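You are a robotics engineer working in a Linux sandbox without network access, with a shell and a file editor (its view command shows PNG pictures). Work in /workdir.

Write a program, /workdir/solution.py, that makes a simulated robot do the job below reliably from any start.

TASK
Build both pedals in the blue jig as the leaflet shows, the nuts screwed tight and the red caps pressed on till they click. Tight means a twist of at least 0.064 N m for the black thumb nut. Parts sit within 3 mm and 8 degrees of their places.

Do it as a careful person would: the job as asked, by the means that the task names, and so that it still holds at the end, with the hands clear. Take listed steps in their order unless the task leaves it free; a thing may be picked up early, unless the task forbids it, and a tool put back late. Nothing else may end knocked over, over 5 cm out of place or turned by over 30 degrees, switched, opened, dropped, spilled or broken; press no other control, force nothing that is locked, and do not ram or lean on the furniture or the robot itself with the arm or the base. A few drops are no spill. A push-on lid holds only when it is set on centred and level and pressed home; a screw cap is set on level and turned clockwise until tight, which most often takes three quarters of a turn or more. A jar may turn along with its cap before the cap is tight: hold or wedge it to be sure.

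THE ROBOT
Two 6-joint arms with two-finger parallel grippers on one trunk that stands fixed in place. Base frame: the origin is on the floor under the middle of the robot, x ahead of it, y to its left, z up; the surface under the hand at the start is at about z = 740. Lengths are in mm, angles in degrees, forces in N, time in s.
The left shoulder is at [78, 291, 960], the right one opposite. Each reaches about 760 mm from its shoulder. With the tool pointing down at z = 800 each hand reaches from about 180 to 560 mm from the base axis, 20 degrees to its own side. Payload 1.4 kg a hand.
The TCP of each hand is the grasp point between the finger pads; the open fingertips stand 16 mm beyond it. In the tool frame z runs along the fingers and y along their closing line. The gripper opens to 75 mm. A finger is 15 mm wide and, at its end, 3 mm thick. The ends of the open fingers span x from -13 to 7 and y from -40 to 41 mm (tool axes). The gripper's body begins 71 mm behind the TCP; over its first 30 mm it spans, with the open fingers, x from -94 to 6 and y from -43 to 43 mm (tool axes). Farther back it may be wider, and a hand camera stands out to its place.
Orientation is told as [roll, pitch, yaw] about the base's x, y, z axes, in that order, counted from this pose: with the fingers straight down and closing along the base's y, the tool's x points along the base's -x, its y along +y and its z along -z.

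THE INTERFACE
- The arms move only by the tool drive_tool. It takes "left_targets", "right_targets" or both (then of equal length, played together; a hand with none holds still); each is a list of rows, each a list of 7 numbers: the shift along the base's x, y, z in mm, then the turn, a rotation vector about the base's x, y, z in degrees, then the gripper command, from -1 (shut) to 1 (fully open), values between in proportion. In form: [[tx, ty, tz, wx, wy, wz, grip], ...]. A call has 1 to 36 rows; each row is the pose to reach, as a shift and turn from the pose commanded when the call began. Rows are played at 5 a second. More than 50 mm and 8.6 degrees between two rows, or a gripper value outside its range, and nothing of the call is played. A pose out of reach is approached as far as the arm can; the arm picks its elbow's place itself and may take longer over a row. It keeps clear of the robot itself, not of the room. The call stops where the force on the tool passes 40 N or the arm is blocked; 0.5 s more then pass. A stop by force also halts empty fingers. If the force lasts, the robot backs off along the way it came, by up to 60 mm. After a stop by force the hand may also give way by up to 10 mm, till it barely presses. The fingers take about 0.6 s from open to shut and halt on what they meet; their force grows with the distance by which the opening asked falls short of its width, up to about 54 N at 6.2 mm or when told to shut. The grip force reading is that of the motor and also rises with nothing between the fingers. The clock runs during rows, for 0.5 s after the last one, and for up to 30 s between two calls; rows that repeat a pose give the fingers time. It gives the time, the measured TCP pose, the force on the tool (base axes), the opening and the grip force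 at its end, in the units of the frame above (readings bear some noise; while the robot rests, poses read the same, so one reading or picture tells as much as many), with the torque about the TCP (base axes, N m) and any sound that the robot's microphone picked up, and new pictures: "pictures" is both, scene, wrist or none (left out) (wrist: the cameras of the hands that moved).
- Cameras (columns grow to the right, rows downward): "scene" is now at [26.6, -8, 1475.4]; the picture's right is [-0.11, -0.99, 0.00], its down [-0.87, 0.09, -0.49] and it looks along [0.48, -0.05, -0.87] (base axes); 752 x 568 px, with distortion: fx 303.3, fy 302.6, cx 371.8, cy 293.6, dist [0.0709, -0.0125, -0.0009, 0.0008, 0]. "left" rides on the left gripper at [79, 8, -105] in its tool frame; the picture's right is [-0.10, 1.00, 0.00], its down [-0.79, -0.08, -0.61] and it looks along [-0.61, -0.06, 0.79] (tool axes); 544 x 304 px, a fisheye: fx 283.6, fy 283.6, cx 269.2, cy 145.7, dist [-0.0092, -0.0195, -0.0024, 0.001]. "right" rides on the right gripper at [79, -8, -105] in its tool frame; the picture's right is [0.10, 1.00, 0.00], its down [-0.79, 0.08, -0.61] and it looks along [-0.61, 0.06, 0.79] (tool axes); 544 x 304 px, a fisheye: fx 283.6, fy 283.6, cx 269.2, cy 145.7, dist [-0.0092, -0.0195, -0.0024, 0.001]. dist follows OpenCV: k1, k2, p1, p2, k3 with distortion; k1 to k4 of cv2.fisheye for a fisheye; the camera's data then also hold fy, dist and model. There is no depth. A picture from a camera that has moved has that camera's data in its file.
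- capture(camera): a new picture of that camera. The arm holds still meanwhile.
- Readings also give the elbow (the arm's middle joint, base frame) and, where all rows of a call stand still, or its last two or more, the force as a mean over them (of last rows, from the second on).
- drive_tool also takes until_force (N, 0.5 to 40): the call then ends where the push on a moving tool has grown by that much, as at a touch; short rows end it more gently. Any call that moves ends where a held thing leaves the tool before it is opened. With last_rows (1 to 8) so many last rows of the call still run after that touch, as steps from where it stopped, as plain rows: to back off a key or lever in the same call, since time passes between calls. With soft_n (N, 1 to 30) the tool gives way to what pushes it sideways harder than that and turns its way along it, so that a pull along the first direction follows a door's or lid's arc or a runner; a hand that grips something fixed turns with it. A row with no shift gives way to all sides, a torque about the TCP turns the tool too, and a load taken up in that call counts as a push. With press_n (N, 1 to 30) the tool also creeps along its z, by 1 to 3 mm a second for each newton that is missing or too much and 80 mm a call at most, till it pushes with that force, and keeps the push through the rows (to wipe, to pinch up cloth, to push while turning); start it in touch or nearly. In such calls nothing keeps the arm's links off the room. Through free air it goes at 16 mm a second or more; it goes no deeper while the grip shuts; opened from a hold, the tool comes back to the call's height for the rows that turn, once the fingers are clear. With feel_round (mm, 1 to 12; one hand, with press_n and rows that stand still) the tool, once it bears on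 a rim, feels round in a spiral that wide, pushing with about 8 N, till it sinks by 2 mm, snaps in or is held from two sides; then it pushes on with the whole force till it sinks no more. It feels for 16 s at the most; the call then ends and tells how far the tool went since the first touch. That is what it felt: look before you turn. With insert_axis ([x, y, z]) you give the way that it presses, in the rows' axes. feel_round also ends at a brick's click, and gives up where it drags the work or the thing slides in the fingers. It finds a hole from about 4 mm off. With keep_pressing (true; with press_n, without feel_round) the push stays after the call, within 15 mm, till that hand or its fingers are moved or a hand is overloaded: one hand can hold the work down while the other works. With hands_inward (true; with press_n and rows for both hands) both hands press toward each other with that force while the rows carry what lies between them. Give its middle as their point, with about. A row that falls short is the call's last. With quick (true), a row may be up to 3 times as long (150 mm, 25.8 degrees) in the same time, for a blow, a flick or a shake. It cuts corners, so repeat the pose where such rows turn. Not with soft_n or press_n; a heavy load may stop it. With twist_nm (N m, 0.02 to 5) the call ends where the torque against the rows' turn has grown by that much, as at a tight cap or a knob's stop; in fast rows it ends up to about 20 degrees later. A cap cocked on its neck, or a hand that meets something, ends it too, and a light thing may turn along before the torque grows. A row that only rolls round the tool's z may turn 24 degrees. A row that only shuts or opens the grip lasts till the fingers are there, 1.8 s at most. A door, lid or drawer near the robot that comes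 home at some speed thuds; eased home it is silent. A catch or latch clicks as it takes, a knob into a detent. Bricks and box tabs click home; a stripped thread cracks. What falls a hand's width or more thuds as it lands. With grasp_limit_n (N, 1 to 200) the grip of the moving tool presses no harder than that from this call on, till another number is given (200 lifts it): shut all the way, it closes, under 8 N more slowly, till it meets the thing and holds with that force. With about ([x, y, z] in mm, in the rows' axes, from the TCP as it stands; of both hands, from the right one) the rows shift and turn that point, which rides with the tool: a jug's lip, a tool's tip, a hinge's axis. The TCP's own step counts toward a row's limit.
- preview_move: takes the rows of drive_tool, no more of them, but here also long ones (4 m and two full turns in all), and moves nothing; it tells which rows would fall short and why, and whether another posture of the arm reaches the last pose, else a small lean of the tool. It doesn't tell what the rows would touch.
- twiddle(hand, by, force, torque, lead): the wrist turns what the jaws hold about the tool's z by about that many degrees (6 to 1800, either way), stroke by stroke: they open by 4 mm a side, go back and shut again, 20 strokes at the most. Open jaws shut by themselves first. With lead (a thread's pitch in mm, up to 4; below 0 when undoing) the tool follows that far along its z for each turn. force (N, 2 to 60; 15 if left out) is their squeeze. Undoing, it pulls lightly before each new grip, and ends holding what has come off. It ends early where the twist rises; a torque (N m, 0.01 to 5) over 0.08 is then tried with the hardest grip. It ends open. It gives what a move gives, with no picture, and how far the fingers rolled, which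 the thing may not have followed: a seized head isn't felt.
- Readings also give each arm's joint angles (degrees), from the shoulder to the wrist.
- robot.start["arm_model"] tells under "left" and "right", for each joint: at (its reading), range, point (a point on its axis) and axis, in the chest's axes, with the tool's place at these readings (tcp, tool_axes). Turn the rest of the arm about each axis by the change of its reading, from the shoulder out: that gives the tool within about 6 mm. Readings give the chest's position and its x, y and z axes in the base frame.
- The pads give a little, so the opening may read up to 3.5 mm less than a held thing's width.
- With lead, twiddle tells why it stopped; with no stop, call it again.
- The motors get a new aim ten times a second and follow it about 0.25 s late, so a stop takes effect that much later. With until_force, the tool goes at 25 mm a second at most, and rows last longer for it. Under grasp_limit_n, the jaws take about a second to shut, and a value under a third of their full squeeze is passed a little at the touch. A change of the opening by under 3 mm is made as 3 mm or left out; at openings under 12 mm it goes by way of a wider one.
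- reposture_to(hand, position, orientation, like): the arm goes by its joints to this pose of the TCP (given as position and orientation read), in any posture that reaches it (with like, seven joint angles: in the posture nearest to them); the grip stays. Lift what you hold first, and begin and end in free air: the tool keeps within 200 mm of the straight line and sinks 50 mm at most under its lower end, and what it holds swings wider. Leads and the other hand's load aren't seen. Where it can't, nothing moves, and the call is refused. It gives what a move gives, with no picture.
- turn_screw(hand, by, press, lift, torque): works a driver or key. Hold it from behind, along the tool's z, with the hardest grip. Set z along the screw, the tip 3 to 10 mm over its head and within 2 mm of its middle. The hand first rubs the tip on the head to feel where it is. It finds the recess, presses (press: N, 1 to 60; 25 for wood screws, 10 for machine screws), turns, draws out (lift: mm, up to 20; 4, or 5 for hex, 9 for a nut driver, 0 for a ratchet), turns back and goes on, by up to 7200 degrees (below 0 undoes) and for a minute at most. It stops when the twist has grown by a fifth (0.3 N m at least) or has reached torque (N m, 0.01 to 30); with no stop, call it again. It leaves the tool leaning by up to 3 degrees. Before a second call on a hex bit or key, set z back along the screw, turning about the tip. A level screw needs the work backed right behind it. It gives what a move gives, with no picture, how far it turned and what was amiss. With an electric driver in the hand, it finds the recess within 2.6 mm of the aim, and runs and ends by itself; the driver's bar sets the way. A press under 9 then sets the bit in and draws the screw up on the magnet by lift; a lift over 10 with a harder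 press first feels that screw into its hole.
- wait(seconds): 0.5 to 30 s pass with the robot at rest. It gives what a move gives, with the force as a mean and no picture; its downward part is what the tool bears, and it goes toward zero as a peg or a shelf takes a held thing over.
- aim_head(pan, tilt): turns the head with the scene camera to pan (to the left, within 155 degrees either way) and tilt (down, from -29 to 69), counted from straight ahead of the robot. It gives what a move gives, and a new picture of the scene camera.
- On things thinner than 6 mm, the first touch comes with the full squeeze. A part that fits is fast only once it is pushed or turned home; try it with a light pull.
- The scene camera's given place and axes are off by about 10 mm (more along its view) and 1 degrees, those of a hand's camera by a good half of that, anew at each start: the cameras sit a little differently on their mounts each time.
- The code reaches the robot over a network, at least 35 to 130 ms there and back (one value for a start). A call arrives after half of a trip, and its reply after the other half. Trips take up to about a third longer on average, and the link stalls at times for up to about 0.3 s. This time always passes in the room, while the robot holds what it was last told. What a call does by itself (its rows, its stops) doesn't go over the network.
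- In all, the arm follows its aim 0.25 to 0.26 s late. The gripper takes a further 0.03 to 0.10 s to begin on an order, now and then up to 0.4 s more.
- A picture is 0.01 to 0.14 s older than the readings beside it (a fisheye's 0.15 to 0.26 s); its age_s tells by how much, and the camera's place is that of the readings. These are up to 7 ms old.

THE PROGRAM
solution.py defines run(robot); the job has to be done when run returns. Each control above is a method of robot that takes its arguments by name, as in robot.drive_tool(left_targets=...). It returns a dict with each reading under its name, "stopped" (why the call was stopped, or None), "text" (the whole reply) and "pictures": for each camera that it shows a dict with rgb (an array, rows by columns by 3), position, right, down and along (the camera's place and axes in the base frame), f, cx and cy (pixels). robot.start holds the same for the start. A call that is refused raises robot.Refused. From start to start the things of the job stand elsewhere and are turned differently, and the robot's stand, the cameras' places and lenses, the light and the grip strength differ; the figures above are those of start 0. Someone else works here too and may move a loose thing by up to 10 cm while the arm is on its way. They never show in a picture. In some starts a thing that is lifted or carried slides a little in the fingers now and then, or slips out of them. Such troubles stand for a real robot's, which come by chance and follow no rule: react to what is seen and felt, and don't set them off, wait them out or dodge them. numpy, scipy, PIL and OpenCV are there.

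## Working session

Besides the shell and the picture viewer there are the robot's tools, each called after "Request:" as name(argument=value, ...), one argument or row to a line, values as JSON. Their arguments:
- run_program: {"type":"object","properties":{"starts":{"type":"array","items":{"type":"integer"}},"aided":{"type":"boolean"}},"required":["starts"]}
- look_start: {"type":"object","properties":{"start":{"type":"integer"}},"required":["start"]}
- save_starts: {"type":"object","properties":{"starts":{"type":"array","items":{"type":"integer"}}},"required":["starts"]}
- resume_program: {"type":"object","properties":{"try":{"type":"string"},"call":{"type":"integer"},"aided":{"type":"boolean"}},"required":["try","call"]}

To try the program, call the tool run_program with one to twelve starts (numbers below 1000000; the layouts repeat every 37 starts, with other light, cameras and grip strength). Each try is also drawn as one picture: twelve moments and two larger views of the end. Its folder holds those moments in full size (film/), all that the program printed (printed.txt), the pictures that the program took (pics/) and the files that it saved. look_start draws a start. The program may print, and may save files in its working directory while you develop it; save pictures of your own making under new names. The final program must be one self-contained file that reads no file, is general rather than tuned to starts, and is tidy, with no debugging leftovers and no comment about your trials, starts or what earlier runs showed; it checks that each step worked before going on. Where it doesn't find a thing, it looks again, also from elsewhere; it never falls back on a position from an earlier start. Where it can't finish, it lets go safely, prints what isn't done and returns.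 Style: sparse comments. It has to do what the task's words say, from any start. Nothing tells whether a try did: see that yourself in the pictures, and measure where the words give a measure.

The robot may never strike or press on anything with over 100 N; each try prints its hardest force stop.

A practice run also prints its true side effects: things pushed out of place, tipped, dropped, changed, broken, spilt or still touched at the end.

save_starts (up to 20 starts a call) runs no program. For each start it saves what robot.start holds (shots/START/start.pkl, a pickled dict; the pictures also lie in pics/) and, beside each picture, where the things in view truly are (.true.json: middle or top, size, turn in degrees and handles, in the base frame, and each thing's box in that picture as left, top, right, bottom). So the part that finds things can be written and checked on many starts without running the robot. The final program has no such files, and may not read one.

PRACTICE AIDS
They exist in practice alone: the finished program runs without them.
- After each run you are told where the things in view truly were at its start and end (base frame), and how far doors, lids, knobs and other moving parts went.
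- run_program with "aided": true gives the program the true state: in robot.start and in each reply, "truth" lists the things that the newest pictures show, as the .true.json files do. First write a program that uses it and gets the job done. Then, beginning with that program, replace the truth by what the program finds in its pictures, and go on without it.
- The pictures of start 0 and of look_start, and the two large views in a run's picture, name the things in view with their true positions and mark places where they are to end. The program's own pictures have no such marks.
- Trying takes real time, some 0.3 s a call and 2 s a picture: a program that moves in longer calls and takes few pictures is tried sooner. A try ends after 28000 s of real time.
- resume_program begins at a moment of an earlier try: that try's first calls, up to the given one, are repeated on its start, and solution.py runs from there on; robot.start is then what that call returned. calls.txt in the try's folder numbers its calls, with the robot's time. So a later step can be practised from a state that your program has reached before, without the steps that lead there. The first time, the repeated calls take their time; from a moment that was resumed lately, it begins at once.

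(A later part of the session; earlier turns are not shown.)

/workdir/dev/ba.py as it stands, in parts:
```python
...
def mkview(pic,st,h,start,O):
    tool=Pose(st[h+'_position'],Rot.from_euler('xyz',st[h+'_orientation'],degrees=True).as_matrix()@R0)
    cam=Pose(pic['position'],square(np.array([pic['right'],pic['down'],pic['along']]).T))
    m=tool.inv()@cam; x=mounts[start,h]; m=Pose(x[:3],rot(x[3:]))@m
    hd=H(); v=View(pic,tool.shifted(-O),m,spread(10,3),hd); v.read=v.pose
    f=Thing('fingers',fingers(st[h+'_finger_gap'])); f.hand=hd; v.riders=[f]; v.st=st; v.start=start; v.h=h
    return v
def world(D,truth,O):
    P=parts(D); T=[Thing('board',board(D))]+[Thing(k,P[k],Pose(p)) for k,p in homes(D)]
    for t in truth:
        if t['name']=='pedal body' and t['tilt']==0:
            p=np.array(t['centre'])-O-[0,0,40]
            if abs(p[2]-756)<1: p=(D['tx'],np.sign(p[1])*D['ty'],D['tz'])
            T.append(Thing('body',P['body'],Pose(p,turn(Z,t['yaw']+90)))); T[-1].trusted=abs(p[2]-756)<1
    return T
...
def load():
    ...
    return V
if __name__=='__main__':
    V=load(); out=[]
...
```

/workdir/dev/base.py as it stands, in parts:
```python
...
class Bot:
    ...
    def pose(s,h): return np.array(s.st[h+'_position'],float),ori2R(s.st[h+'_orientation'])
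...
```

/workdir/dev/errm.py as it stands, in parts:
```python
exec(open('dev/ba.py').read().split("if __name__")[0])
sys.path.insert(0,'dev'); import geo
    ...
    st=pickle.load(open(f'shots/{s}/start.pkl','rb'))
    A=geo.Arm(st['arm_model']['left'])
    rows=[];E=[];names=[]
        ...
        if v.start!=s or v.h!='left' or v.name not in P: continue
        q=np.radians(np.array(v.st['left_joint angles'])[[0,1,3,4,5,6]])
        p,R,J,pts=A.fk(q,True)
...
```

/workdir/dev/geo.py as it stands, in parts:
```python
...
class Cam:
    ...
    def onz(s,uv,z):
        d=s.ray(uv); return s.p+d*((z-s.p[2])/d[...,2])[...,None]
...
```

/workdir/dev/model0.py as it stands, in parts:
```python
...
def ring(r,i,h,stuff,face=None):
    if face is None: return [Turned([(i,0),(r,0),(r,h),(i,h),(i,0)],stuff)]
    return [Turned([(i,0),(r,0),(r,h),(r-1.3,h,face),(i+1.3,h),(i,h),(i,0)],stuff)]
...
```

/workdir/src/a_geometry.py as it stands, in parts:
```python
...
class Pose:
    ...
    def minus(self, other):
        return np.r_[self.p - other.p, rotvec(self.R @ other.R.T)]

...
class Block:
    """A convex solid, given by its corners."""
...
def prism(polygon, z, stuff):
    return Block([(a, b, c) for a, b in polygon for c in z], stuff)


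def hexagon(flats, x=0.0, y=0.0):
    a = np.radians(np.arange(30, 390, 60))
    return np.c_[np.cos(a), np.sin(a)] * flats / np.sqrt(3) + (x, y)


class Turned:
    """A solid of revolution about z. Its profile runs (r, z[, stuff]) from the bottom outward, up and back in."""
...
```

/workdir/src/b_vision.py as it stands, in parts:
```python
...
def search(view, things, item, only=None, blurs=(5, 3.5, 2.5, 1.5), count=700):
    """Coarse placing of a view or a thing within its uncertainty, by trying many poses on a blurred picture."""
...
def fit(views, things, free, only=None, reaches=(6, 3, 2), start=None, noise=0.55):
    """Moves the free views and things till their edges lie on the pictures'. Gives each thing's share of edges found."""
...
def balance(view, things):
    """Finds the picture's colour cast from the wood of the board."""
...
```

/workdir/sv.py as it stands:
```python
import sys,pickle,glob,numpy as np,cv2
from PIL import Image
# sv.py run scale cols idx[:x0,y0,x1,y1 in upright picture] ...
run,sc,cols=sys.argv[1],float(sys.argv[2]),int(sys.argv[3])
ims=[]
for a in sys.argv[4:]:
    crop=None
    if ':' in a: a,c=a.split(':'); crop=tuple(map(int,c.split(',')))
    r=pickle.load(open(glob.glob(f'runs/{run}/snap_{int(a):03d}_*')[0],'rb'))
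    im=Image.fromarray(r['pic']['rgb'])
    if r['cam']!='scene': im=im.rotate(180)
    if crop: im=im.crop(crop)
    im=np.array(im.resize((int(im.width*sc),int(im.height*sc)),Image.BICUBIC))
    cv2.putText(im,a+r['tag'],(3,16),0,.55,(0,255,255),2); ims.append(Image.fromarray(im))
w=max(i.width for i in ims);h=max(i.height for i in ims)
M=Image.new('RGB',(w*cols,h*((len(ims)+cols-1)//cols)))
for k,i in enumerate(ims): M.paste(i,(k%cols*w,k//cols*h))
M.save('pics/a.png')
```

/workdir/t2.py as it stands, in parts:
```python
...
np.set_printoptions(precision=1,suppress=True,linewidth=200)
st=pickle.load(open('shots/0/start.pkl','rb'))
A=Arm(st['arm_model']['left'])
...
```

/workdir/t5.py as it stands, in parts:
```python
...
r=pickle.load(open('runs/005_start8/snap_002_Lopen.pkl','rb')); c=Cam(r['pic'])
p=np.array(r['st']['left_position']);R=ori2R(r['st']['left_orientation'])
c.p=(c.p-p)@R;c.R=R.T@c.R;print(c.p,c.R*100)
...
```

```bash
cd /workdir && export OMP_NUM_THREADS=1 && cat > dev/small.py <<'E'
exec(open('dev/ba.py').read().split("if __name__")[0])
sys.path.insert(0,'dev'); import geo
run='runs/007_start0'; L=pickle.load(open(run+'/log.pkl','rb')); O=np.array([332.,-25,0])
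st=pickle.load(open(f'shots/0/start.pkl','rb')); A=geo.Arm(st['arm_model']['left'])
cum=np.zeros(3); p0=np.array(L[0]['st']['left_position']); T=None; e0=None
for i,l in enumerate(L):
    s=l['st']; cum+=l['d'][:3]; p=np.array(s['left_position'])
    out=f"{i} d={l['d'][:3]} lag={(p-p0-cum).round(1)} F={s['left_contact_force']}" 
    if l['snap']:
        r=pickle.load(open(glob.glob(f"{run}/snap_{l['snap']:03d}*")[0],'rb'))
        v=mkview(r['pic'],r['st'],'left',0,O); T=T or world(D,st and r['truth'],O)
        search(v,T+v.riders,v); balance(v,T); q=fit([v],T,[v],reaches=(9,6,4,3),start=[v.read]); e=v.pose.minus(v.read)
        J=A.fk(np.radians(np.array(s['left_joint angles'])[[0,1,3,4,5,6]]),True)[2]
        out+=f" e={e[:3].round(1)} dq={np.degrees(np.linalg.solve(J,e)).round(1)}"
        if i>84: out+=f" z={v.pose.p[2]:.1f}"
    if l['snap'] or i<27: print(out.replace('  ',' ').replace('  ',' '))
E
python3 dev/small.py
```

```text
0 d=[0 0 0] lag=[0. 0. 0.] F=[-2.7, 2.8, 0.0] e=[-1. 6.4 -4.6] dq=[-1.3 0.2 0.4 0.6 -1.7 2.1]
1 d=[1. 0. 0.] lag=[ 0.4 -0.1 -0.7] F=[0.7, -1.2, -1.3]
2 d=[1. 0. 0.] lag=[-0.4 -0.3 -0.3] F=[-1.6, 2.2, 0.1] e=[-1.6 6.2 -4.6] dq=[-1.2 0.1 0.5 0.6 -1.7 2. ]
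3 d=[1. 0. 0.] lag=[-1.4 -0.3 -0.3] F=[-2.1, 1.3, 0.0]
4 d=[1. 0. 0.] lag=[-0.2 -0.2 0.4] F=[-3.8, 3.5, -0.2] e=[-2.6 5.2 -4.4] dq=[-1.1 0. 0.6 0.6 -1.7 2.1]
5 d=[1. 0. 0.] lag=[-0.8 0.1 0.3] F=[-5.6, 4.3, -0.5]
6 d=[1. 0. 0.] lag=[-1. 0.6 0.4] F=[-3.0, 2.8, -0.4] e=[-2.5 4.8 -4.8] dq=[-1. 0.1 0.6 0.5 -1.7 2.1]
7 d=[-1. -0. -0.] lag=[0. 0.6 0.4] F=[-3.0, 1.1, 0.3]
8 d=[-1. -0. -0.] lag=[0.5 0.3 0.3] F=[0.0, -0.9, -0.3] e=[-2.2 5.3 -4.9] dq=[-1.1 0.1 0.6 0.5 -1.7 2. ]
9 d=[-1. -0. -0.] lag=[-0.5 0.7 -1.1] F=[-0.7, 0.9, -0.1]
10 d=[-1. -0. -0.] lag=[-0.4 1. -0.7] F=[2.5, -2.3, 0.8] e=[-1.6 6.1 -5. ] dq=[-1.2 0.2 0.5 0.6 -1.7 2. ]
11 d=[-1. -0. -0.] lag=[-0.8 0.8 -1.5] F=[2.4, -2.0, -0.3]
12 d=[-1. -0. -0.] lag=[-1. 1.1 -1.5] F=[4.9, -3.6, 0.1]
13 d=[-1. -0. -0.] lag=[-0.7 0.9 -2.2] F=[2.7, -2.0, -0.2]
14 d=[-1. -0. -0.] lag=[-1.3 0.8 -1.5] F=[3.8, -1.6, -0.5] e=[-1.1 6.5 -5. ] dq=[-1.3 0.2 0.4 0.6 -1.8 2. ]
15 d=[0.5 0. 0. ] lag=[-1.4 0.8 -1.6] F=[-2.3, 1.7, -1.2]
16 d=[0.5 0. 0. ] lag=[-0.1 0.7 -0.2] F=[-4.9, 4.0, -0.5]
17 d=[0.5 0. 0. ] lag=[-0.6 0.7 0. ] F=[-3.0, 2.3, 0.7]
18 d=[0.5 0. 0. ] lag=[-1.1 0.7 0. ] F=[-2.4, 1.3, -1.1] e=[-1.9 5.7 -4.6] dq=[-1.2 0.1 0.5 0.6 -1.7 2. ]
19 d=[4. 0. 0.] lag=[0.3 0.2 0.7] F=[-3.1, 1.0, 0.0] e=[-2.4 4.7 -4.6] dq=[-1. 0.1 0.5 0.6 -1.7 2.1]
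20 d=[-4. -0. -0.] lag=[-0.7 0.4 -1.4] F=[2.3, -2.9, 0.3] e=[-1.5 6.9 -5.1] dq=[-1.3 0.1 0.6 0.5 -1.7 2. ]
21 d=[10. 0. 0.] lag=[-0.1 -0.3 -0.7] F=[-5.0, 2.5, 0.0] e=[-2.6 4.6 -4.6] dq=[-1. 0.1 0.6 0.5 -1.7 2.1]
22 d=[-10. -0. -0.] lag=[-0.7 1.2 -1.7] F=[4.1, -2.5, -0.9] e=[-1.4 6.8 -5. ] dq=[-1.3 0.2 0.5 0.6 -1.7 2. ]
23 d=[0.3 0. 0. ] lag=[-1.2 1.2 -1.8] F=[2.7, -2.3, -0.9]
24 d=[0.3 0. 0. ] lag=[-1.5 1.2 -1.8] F=[2.9, -1.5, -0.1]
25 d=[0.3 0. 0. ] lag=[-0.9 1. -1.4] F=[-0.7, -0.5, -1.0]
26 d=[0.3 0. 0. ] lag=[-0.5 1.3 -0.8] F=[-1.6, 0.4, -0.3]
28 d=[0. 1. 0.] lag=[-1. 0.5 -1.3] F=[5.5, -3.9, 0.0] e=[-2. 5.3 -5.4] dq=[-1.1 0.3 0.4 0.6 -1.7 2. ]
30 d=[0. 1. 0.] lag=[-0.8 0.7 -1.8] F=[1.4, -2.8, -0.8] e=[-2.6 4.8 -5.1] dq=[-1. 0.2 0.5 0.6 -1.7 2.1]
32 d=[0. 1. 0.] lag=[-1.4 0.2 -1.8] F=[3.7, -2.5, -0.2] e=[-2.5 4.9 -4.9] dq=[-1. 0.2 0.5 0.6 -1.7 2. ]
34 d=[-0. -1. -0.] lag=[0.2 0. 0.5] F=[-2.9, 2.1, 0.0] e=[-1.8 5.9 -4.5] dq=[-1.2 0.1 0.5 0.6 -1.7 2. ]
36 d=[-0. -1. -0.] lag=[0.1 0.4 0.1] F=[-0.8, 1.9, 0.6] e=[-1.2 6.7 -4.6] dq=[-1.3 0.1 0.5 0.6 -1.7 2. ]
40 d=[-0. -1. -0.] lag=[-0.7 0.9 0.5] F=[-1.1, 2.4, -0.5] e=[-1.2 6.8 -4.9] dq=[-1.3 0.1 0.6 0.5 -1.8 2. ]
44 d=[0. 0.5 0. ] lag=[-0.6 0.5 -0.6] F=[1.5, -1.7, 0.7] e=[-1.9 5.4 -4.6] dq=[-1.1 0.2 0.4 0.6 -1.7 2. ]
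45 d=[0. 4. 0.] lag=[-0.8 0.6 -1.8] F=[3.2, -2.7, 0.1] e=[-2.7 4.6 -5. ] dq=[-1. 0.2 0.5 0.6 -1.7 2.1]
46 d=[-0. -4. -0.] lag=[-0.1 1.5 -0.2] F=[-4.2, 2.2, 0.0] e=[-1.4 6.9 -4.3] dq=[-1.3 0. 0.6 0.5 -1.8 2. ]
47 d=[ 0. 10. 0.] lag=[-0.7 0.1 -0.6] F=[4.3, -2.6, 0.5] e=[-2.6 4.2 -4.4] dq=[-1. 0.2 0.2 0.8 -1.7 2.1]
48 d=[ -0. -10. -0.] lag=[-0.7 0.4 0.6] F=[-2.4, 3.4, -0.2] e=[-1.2 6.8 -4.6] dq=[-1.3 0.1 0.6 0.5 -1.8 2. ]
54 d=[0. 0. 1.] lag=[-0.1 -0. -0.3] F=[-0.6, 0.8, -1.1] e=[-2.1 5.8 -4.8] dq=[-1.2 0.1 0.6 0.6 -1.7 2. ]
56 d=[0. 0. 1.] lag=[ 0.2 0.7 -1.4] F=[1.8, -1.2, 0.9] e=[-2.3 5.2 -4.8] dq=[-1.1 0.2 0.5 0.6 -1.7 2.1]
58 d=[0. 0. 1.] lag=[-0. 0.2 -1. ] F=[2.4, -0.9, 0.4] e=[-1.8 5.6 -5.3] dq=[-1.2 0.2 0.5 0.6 -1.7 2. ]
60 d=[-0. -0. -1.] lag=[-0.4 0.4 0.4] F=[1.7, -1.0, 0.2] e=[-2. 5.3 -4.9] dq=[-1.1 0.2 0.4 0.6 -1.7 2. ]
62 d=[-0. -0. -1.] lag=[-1. 0.7 -0.3] F=[0.5, -0.8, 1.0] e=[-1.9 5.5 -4.6] dq=[-1.2 0.2 0.5 0.6 -1.7 2.1]
66 d=[-0. -0. -1.] lag=[-0.9 0.5 -0.1] F=[0.5, 0.0, 1.5] e=[-1.8 5.7 -4.4] dq=[-1.2 0.1 0.5 0.6 -1.7 2. ]
70 d=[0. 0. 0.5] lag=[0.3 0.2 0.6] F=[-2.8, 2.9, -0.9] e=[-2.1 5.9 -5.1] dq=[-1.2 0.1 0.7 0.5 -1.8 2. ]
71 d=[0. 0. 4.] lag=[-0.7 -0.2 -0.9] F=[-1.2, 1.1, -1.0] e=[-1.7 5.9 -5. ] dq=[-1.2 0.2 0.5 0.6 -1.7 2. ]
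72 d=[-0. -0. -4.] lag=[-0.8 -0.3 0.2] F=[1.6, -0.9, 1.5] e=[-1.7 6. -4.7] dq=[-1.2 0.1 0.5 0.6 -1.7 2.1]
73 d=[ 0. 0. 10.] lag=[-0.7 0.8 -1. ] F=[-0.4, -0.4, -1.5] e=[-2.2 5.4 -5.3] dq=[-1.1 0.2 0.5 0.6 -1.7 2.1]
74 d=[ -0. -0. -10.] lag=[-0.9 0.7 1.7] F=[0.9, 0.0, 1.7] e=[-1.9 5.5 -3.9] dq=[-1.2 0.1 0.4 0.7 -1.7 2.1]
79 d=[0 0 0] lag=[-0.3 -0.1 0.6] F=[-2.4, 1.1, -0.3] e=[-1.7 5.8 -4.5] dq=[-1.2 0.1 0.5 0.6 -1.7 2. ]
80 d=[ 0 0 -20] lag=[-1.2 0.2 1.4] F=[0.7, -0.3, 1.5] e=[-1.8 5.9 -4.4] dq=[-1.2 0.2 0.4 0.6 -1.7 2. ]
81 d=[ 0 0 20] lag=[-0.7 -0.2 -2.5] F=[0.4, 0.5, -2.1] e=[-1.9 6.2 -5.2] dq=[-1.2 0.1 0.6 0.5 -1.7 2.1]
82 d=[ 0 0 -20] lag=[-0.5 0.3 -0.3] F=[4.4, -2.7, 0.2] e=[-1.4 5.3 -3.6] dq=[-1.1 0.2 0.2 0.8 -1.7 2. ]
83 d=[ 0 0 20] lag=[-0.4 0.3 -2.1] F=[1.0, -0.1, -1.6] e=[-2. 5.6 -4.9] dq=[-1.1 0.2 0.5 0.6 -1.7 2.1]
84 d=[ 0 0 -20] lag=[-0.3 -0.2 0.5] F=[1.0, 0.0, 1.6] e=[-1.8 5.8 -4.3] dq=[-1.2 0.1 0.4 0.6 -1.7 2. ]
85 d=[ 0 0 20] lag=[-1.1 -0.1 -2.1] F=[-0.8, 0.3, -1.0] e=[-1.6 6.3 -5.3] dq=[-1.2 0.2 0.6 0.5 -1.7 2. ] z=854.0
86 d=[0 0 0] lag=[-91.5 -31.4 -61.2] F=[-2.2, 2.8, 0.8] e=[ 0.6 7.2 -2. ] dq=[-1.4 0.2 0.3 0.7 -1.2 2.2] z=798.2
87 d=[ 0 0 -20] lag=[-90.9 -31.4 -60.7] F=[-0.7, 0.4, 2.1] e=[ 0.2 7. -1.5] dq=[-1.3 0.2 0.2 0.8 -1.2 2.2] z=779.2
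88 d=[ 0 0 -25] lag=[-90.7 -31.3 -36.8] F=[-4.9, 5.7, 0.8] e=[ 0.1 7.4 -2.3] dq=[-1.4 0.2 0.5 0.6 -1.1 2.2] z=777.3
89 d=[ 0 0 -2] lag=[-91.2 -32. -35.7] F=[0.4, 0.6, 0.2] e=[ 0.5 7.4 -1.6] dq=[-1.4 0.2 0.3 0.8 -1.2 2.2] z=777.1
90 d=[ 0 0 -2] lag=[-91.3 -31.7 -35.5] F=[0.3, 0.2, 1.3] e=[ 0.5 7.6 -1.6] dq=[-1.4 0.2 0.4 0.7 -1.2 2.2] z=775.3
91 d=[ 0 0 30] lag=[-92.1 -31.5 -38.3] F=[0.7, 0.2, -1.3] e=[ 0.7 7.2 -2.5] dq=[-1.4 0.3 0.4 0.6 -1.2 2.2] z=801.6
```

```bash
cd /workdir && python3 sv.py 006_start4 2 2 31 33 35 37
```

```text
(no output)
```

View /workdir/pics/a.png

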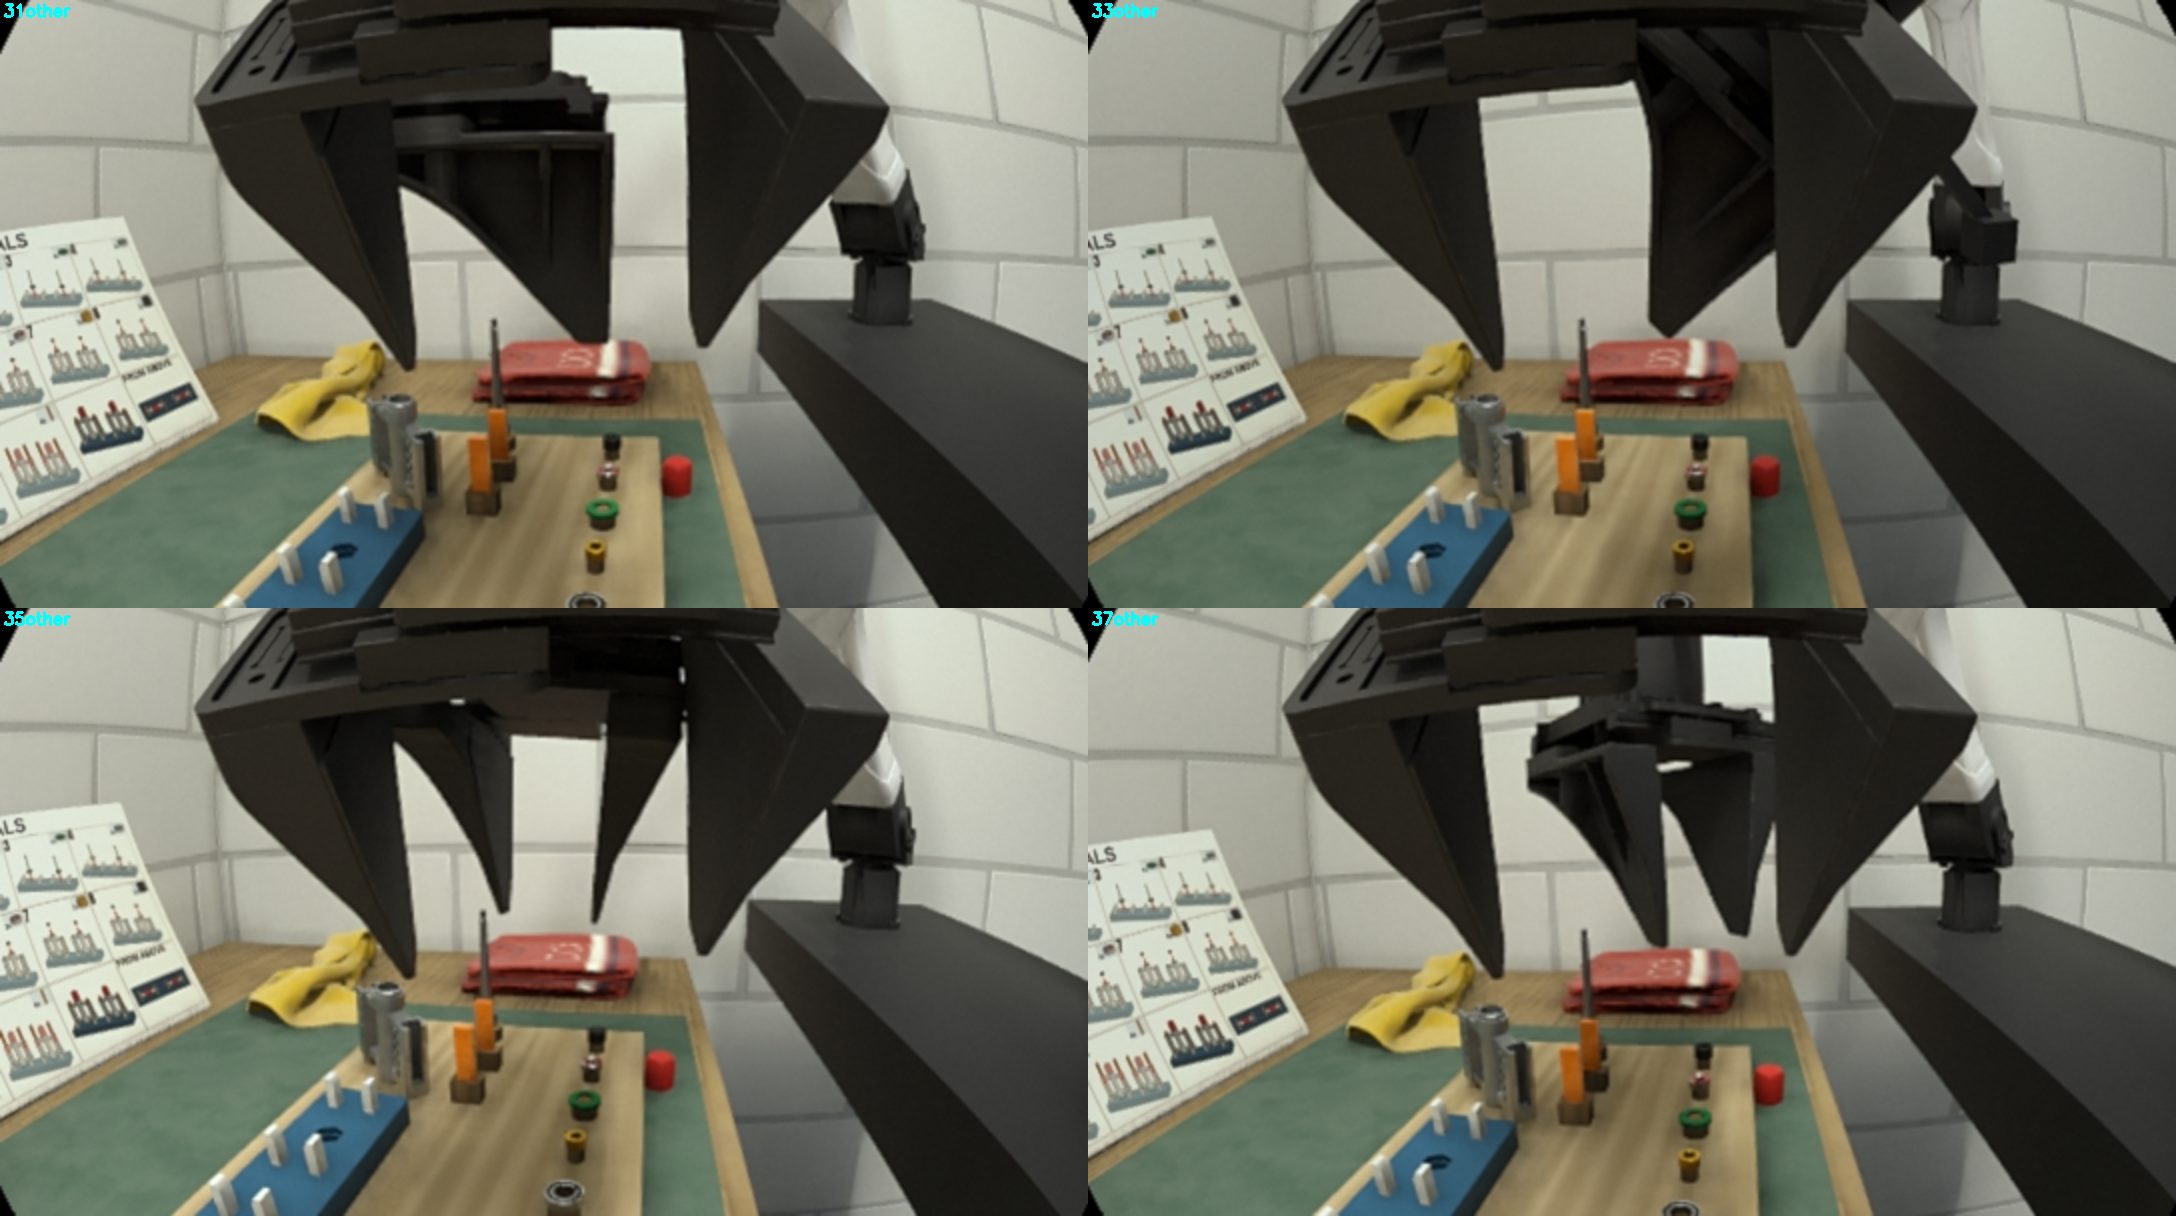

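```bash
cd /workdir && export OMP_NUM_THREADS=1 && cat > /tmp/s.py <<'E'
import sys; sys.path.insert(0,'dev')
from geo import *
import glob
from PIL import Image
np.set_printoptions(precision=1,suppress=True)
r=pickle.load(open(glob.glob('runs/006_start4/snap_031*')[0],'rb')); c=Cam(r['pic'])
s=pickle.load(open('shots/0/start.pkl','rb')); h=Cam(s['pictures']['scene'])
for z in (840,860,880,900):
    print(z,[c.onz(np.array([543-u/2,303-v/2]),z) for u,v in((760,300),(1050,590),(882,318))],[h.onz(np.array(p),z) for p in((135,420),(615,375),(185,485),(555,440))])
ims=[]
for n in (3,7,16,10):
    r=pickle.load(open(f'runs/005_start{n}/snap_001_scene.pkl','rb')); ims.append(cv2.resize(r['pic']['rgb'][110:460,80:680],None,fx=1.7,fy=1.7,interpolation=cv2.INTER_CUBIC))
Image.fromarray(np.vstack([np.hstack(ims[:2]),np.hstack(ims[2:])])).save('pics/a.png')
E
python3 /tmp/s.py
```

```text
840 [array([  48. , -800.7,  840. ]), array([150.1,  92.4, 840. ]), array([ -72.5, -531.9,  840. ])] [array([155.9, 426. , 840. ]), array([ 138.8, -512.1,  840. ]), array([ 38.2, 314. , 840. ]), array([  35.4, -347.2,  840. ])]
860 [array([  89.7, -640.1,  860. ]), array([175.8, 112.4, 860. ]), array([ -11.8, -413.7,  860. ])] [array([151.8, 412.3, 860. ]), array([ 135.2, -496.2,  860. ]), array([ 37.9, 303.9, 860. ]), array([  35.2, -336.6,  860. ])]
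880 [array([ 131.5, -479.5,  880. ]), array([201.5, 132.3, 880. ]), array([  49. , -295.4,  880. ])] [array([147.8, 398.7, 880. ]), array([ 131.7, -480.4,  880. ]), array([ 37.5, 293.7, 880. ]), array([  34.9, -325.9,  880. ])]
900 [array([ 173.2, -318.9,  900. ]), array([227.1, 152.3, 900. ]), array([ 109.7, -177.1,  900. ])] [array([143.7, 385. , 900. ]), array([ 128.2, -464.5,  900. ]), array([ 37.1, 283.6, 900. ]), array([  34.6, -315.2,  900. ])]
```

View /workdir/pics/a.png

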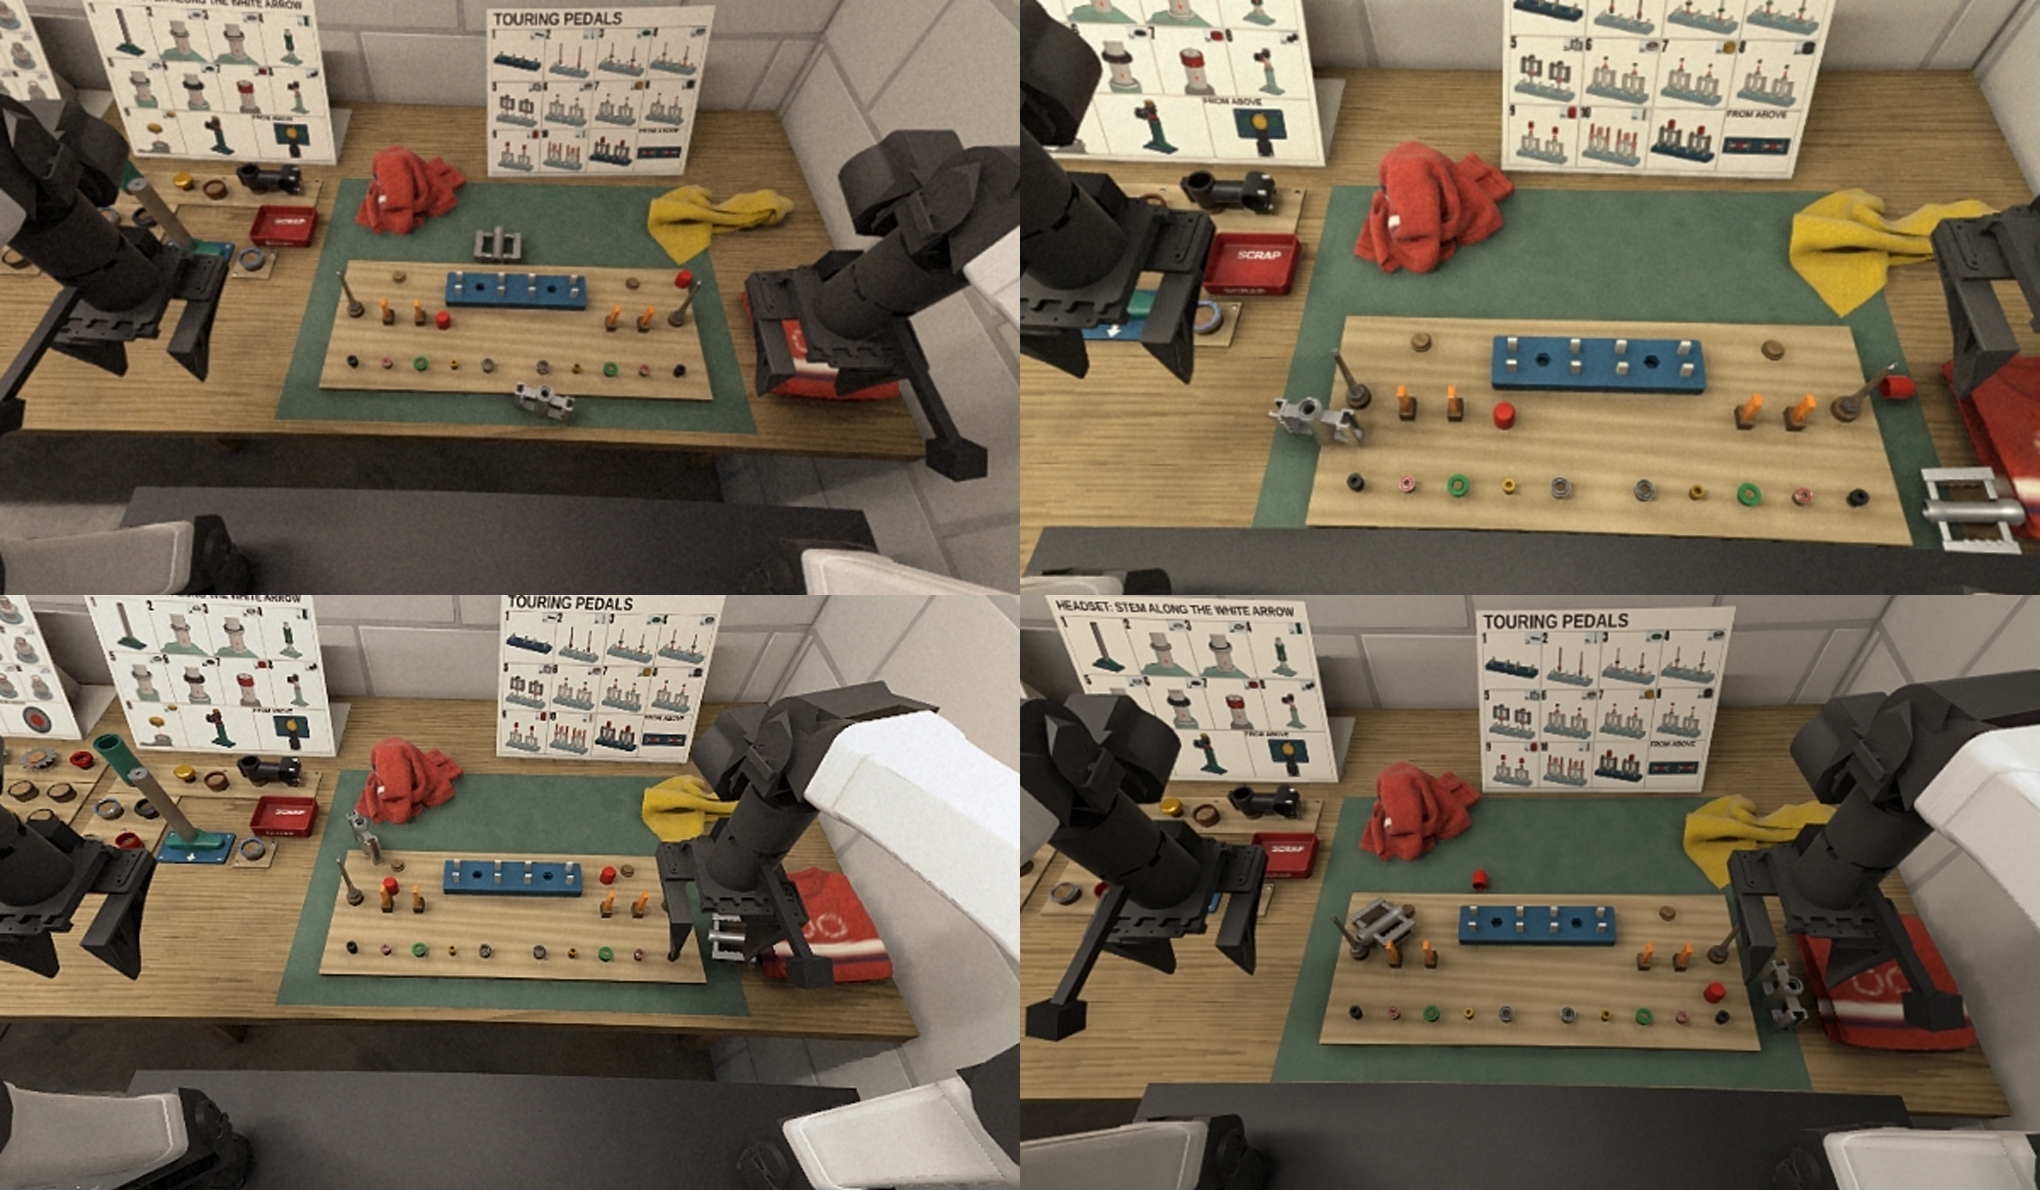

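```bash
cd /workdir && git init -q 2>/dev/null; mv src/b_vision.py src/c_vision.py && cat > src/b_model.py <<'E'


# Shapes, in mm. The board's frame starts on its top, in the middle of the row of rings; x points to the jig.
OTHER, WOOD, MAT, BLUE, SOCKET, WHITE, STAND, GREEN, BRASS, STEEL, ALLOY, DARK, RED, AMBER, BLACK, ROSE, FINGER = range(17)
COLOURS = np.array([  # lit from above, and on an upright face
    [(120, 120, 120), (120, 120, 120)],
    [(200, 170, 120), (110, 90, 60)],
    [(95, 120, 95), (95, 120, 95)],
    [(55, 105, 140), (30, 62, 82)],
    [(15, 35, 50), (15, 35, 50)],
    [(240, 238, 228), (165, 155, 135)],
    [(150, 115, 70), (72, 50, 25)],
    [(45, 145, 70), (28, 90, 40)],
    [(205, 160, 45), (150, 105, 20)],
    [(170, 168, 165), (105, 92, 72)],
    [(200, 200, 200), (135, 123, 100)],
    [(35, 32, 28), (35, 32, 28)],
    [(220, 55, 45), (165, 35, 25)],
    [(250, 165, 70), (205, 115, 30)],
    [(55, 55, 55), (28, 26, 24)],
    [(215, 65, 70), (215, 65, 70)],
    [(50, 48, 46), (45, 42, 38)]], float)

TABLE_HEIGHT = 740.0
THICKNESS = 12.0
BOARD_X, BOARD_Y = (-41.7, 216.5), (-314.0, 314.0)
JIG_X, JIG_TOP, SOCKET_Y = 149.8, 20.0, 64.0
STAND_TOP = 10.0
RINGS = {  # place in the row, radius, bore, height, radius of its stand
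    'large bearing': (45, 10.6, 6.0, 7.0, 9.0),
    'bush': (100, 6.5, 3.7, 8.0, 5.6),
    'seal': (155, 11.5, 6.1, 4.0, 9.5),
    'small bearing': (210, 8.5, 3.65, 6.0, 7.0),
    'nut': (265, 8.1, 3.55, 11.0, 6.5)}
CHANNEL_Y = 36.9


def pillar(radius, top, at):
    return Turned([(0, 0), (radius, 0), (radius, top), (0, top)], STAND, at)


def board_solids():
    outline = [(JIG_X + a * (31.7 - u), b * (124.7 - v)) for a in (1, -1) for b in (1, -1) for u, v in ((0, 3), (3, 0))]
    solids = [box(BOARD_X, BOARD_Y, (-THICKNESS, 0), WOOD), box((-90, 370), (-365, 365), (-22, -11.2), MAT, False),
              prism(outline, (0, JIG_TOP), BLUE)]
    for s in (1, -1):
        solids.append(prism(hexagon(17.4, JIG_X, s * SOCKET_Y), (JIG_TOP - 0.3, JIG_TOP + 0.02), SOCKET))
        solids += [box((JIG_X + a * 10.75, JIG_X + a * 16.9), (s * SOCKET_Y + b * 32, s * SOCKET_Y + b * 42), (JIG_TOP, 42), WHITE)
                   for a in (1, -1) for b in (1, -1)]
        solids += [pillar(ring[4], STAND_TOP, (0, s * ring[0])) for ring in RINGS.values()]
        solids += [box((76.5, 99.5), (s * y - 8, s * y + 8), (0, 18.2), STAND) for y in (165, 220)]
        solids.append(pillar(13.9, 12.9, (102.9, s * 280)))
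        solids.append(Turned([(0, 0), (12.8, 0), (12.8, 4), (9.7, 4), (9.7, 9.2), (0, 9.2)], STAND, (179.7, s * 214.8)))
    return solids


def ring_solids(kind, stuff, face=None):
    _, r, bore, h, _ = RINGS[kind]
    top = [(r - 1.3, h, face), (bore + 1.3, h)] if face else []
    return [Turned([(bore, 0), (r, 0), (r, h), *top, (bore, h), (bore, 0)], stuff)]


def body_solids():
    solids = [Turned([(10.8, 0), (12.9, 0), (12.9, 9.1), (10.1, 11.7), (10.1, 62.1), (12.9, 64.3), (12.9, 76), (10.4, 76),
                      (10.4, 80), (8.65, 80), (8.65, 74), (6.6, 74, DARK), (6.6, 7), (10.8, 7), (10.8, 0)], ALLOY)]
    for s in (1, -1):
        solids += [box((-6.55, 6.55), (s * 10, s * 30.1), z, ALLOY) for z in ((6.8, 12.5), (57.1, 63.1))]
        solids.append(box((-9.65, 9.65), (s * 30.1, s * 33.1), (4, 65.8), ALLOY))
        for a in (1, -1):
            solids.append(box((a * 7.3, a * 9.65), (s * 33.1, s * 40.7), (4, 65.8), ALLOY))
            solids.append(box((a * 5.1, a * 9.65), (s * 40.7, s * 43.15), (4, 65.8), ALLOY))
    return solids


SHAPES = {
    'spindle': [prism(hexagon(17.1), (11.3, 20), STEEL),
                Turned([(0, 0), (6.5, 0), (6.5, 11.3), (0, 11.3)], STEEL),
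                Turned([(0, 20), (5.6, 20), (5.6, 24), (3.45, 90), (3.45, 111), (2.95, 111), (2.95, 120), (0, 120)], STEEL)],
    'seal': ring_solids('seal', GREEN),
    'large bearing': ring_solids('large bearing', STEEL, DARK),
    'body': body_solids(),
    'small bearing': ring_solids('small bearing', STEEL, ROSE),
    'bush': ring_solids('bush', BRASS),
    'nut': ring_solids('nut', BLACK),
    'cap': [Turned([(0, 26), (10.8, 26), (10.8, 0), (13, 0), (13, 23), (10.5, 28), (0, 28)], RED)],
    'reflector': [box((-6.85, 6.85), (-3.3, 3.3), (0, 59.7), AMBER)]}

HOMES = ([(kind, (0, s * ring[0], STAND_TOP)) for kind, ring in RINGS.items() for s in (1, -1)]
         + [('reflector', (88, s * y, 0)) for y in (165, 220) for s in (1, -1)]
         + [('spindle', (102.9, s * 280, 2)) for s in (1, -1)])


def finger_solids(gap):
    tip = [(7.15, -0.8, 12.1), (7.15, 1.5, 12.1), (-3.7, -0.85, 12.1), (-3.7, 1.4, 12.1)]
    middle = [(7.2, -0.8, -14.7), (7.2, 6.2, -14.7), (-27.8, -0.1, -14.7), (-27.8, 2, -14.7)]
    root = [(7.35, 0, -46.7), (7.35, 19.5, -46.7), (-56.6, 1.9, -46.7), (-56.6, 4, -46.7)]
    solids = []
    for s in (1, -1):
        solids += [Block((np.array(corners) + Y * gap / 2) * (1, s, 1), FINGER) for corners in (tip + middle, middle + root)]
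        solids.append(box((-90, 7.4), (s * gap / 2, s * (gap / 2 + 23)), (-62, -46.7), FINGER, False))
    return solids + [box((-94, 7), (gap / 2 - 36, gap / 2 + 23), (-70, -58), FINGER, False),
                     box((-94, 5), (-43, 43), (-101, -70), FINGER, False)]


def hand_solids(gap, lens):
    """The room that a hand takes, in its tool frame."""
    tip = [(x, y, 14) for x in (-4, 7.3) for y in (0, 2.5)]
    middle = [(x, y, -14.7) for x in (-28, 7.3) for y in (0, 6.5)]
    root = [(x, y, -47) for x in (-57, 7.5) for y in (0, 20)]
    solids = []
    for s in (1, -1):
        solids += [Block((np.array(corners) + Y * gap / 2) * (1, s, 1), FINGER) for corners in (tip + middle, middle + root)]
        solids.append(box((-92, 7.5), (s * gap / 2, s * (gap / 2 + 24)), (-70, -47), FINGER))
    camera = [lens @ (x, y, z) for x in (-16, 16) for y in (-16, 16) for z in (-30, 4)]
    bar = [np.add(end, (0, y, z)) for end in ((0, 0, -110), lens @ (0, 0, -14)) for y in (-9, 9) for z in (-9, 9)]
    return solids + [box((-94, 7), (-43, 43), (-101, -58), FINGER), box((-85, -3), (-42, 42), (-270, -101), FINGER),
                     Block(camera, FINGER), Block(bar, FINGER)]
E
python3 sv.py 006_start4 1.6 2 34:200,120,620,400 36:200,120,620,400 38:200,120,620,400 32:200,120,620,400; ls runs/006_start4/film; python3 - <<'E'
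from PIL import Image
import glob
a=Image.open('/workdir/pics/a.png')
f=sorted(glob.glob('/workdir/runs/007_start0/film/*'))
b=Image.open(f[6]); print(b.size,f[6])
M=Image.new('RGB',(a.width+b.width,max(a.height,b.height))); M.paste(a,(0,0)); M.paste(b,(a.width,0)); M.save('/workdir/pics/a.png')
E
```

```text
00_0s.png
01_11s.png
02_22s.png
03_33s.png
04_45s.png
05_56s.png
06_74s.png
07_86s.png
08_98s.png
09_106s.png
10_114s.png
11_119s.png
(640, 400) /workdir/runs/007_start0/film/06_49s.png
```

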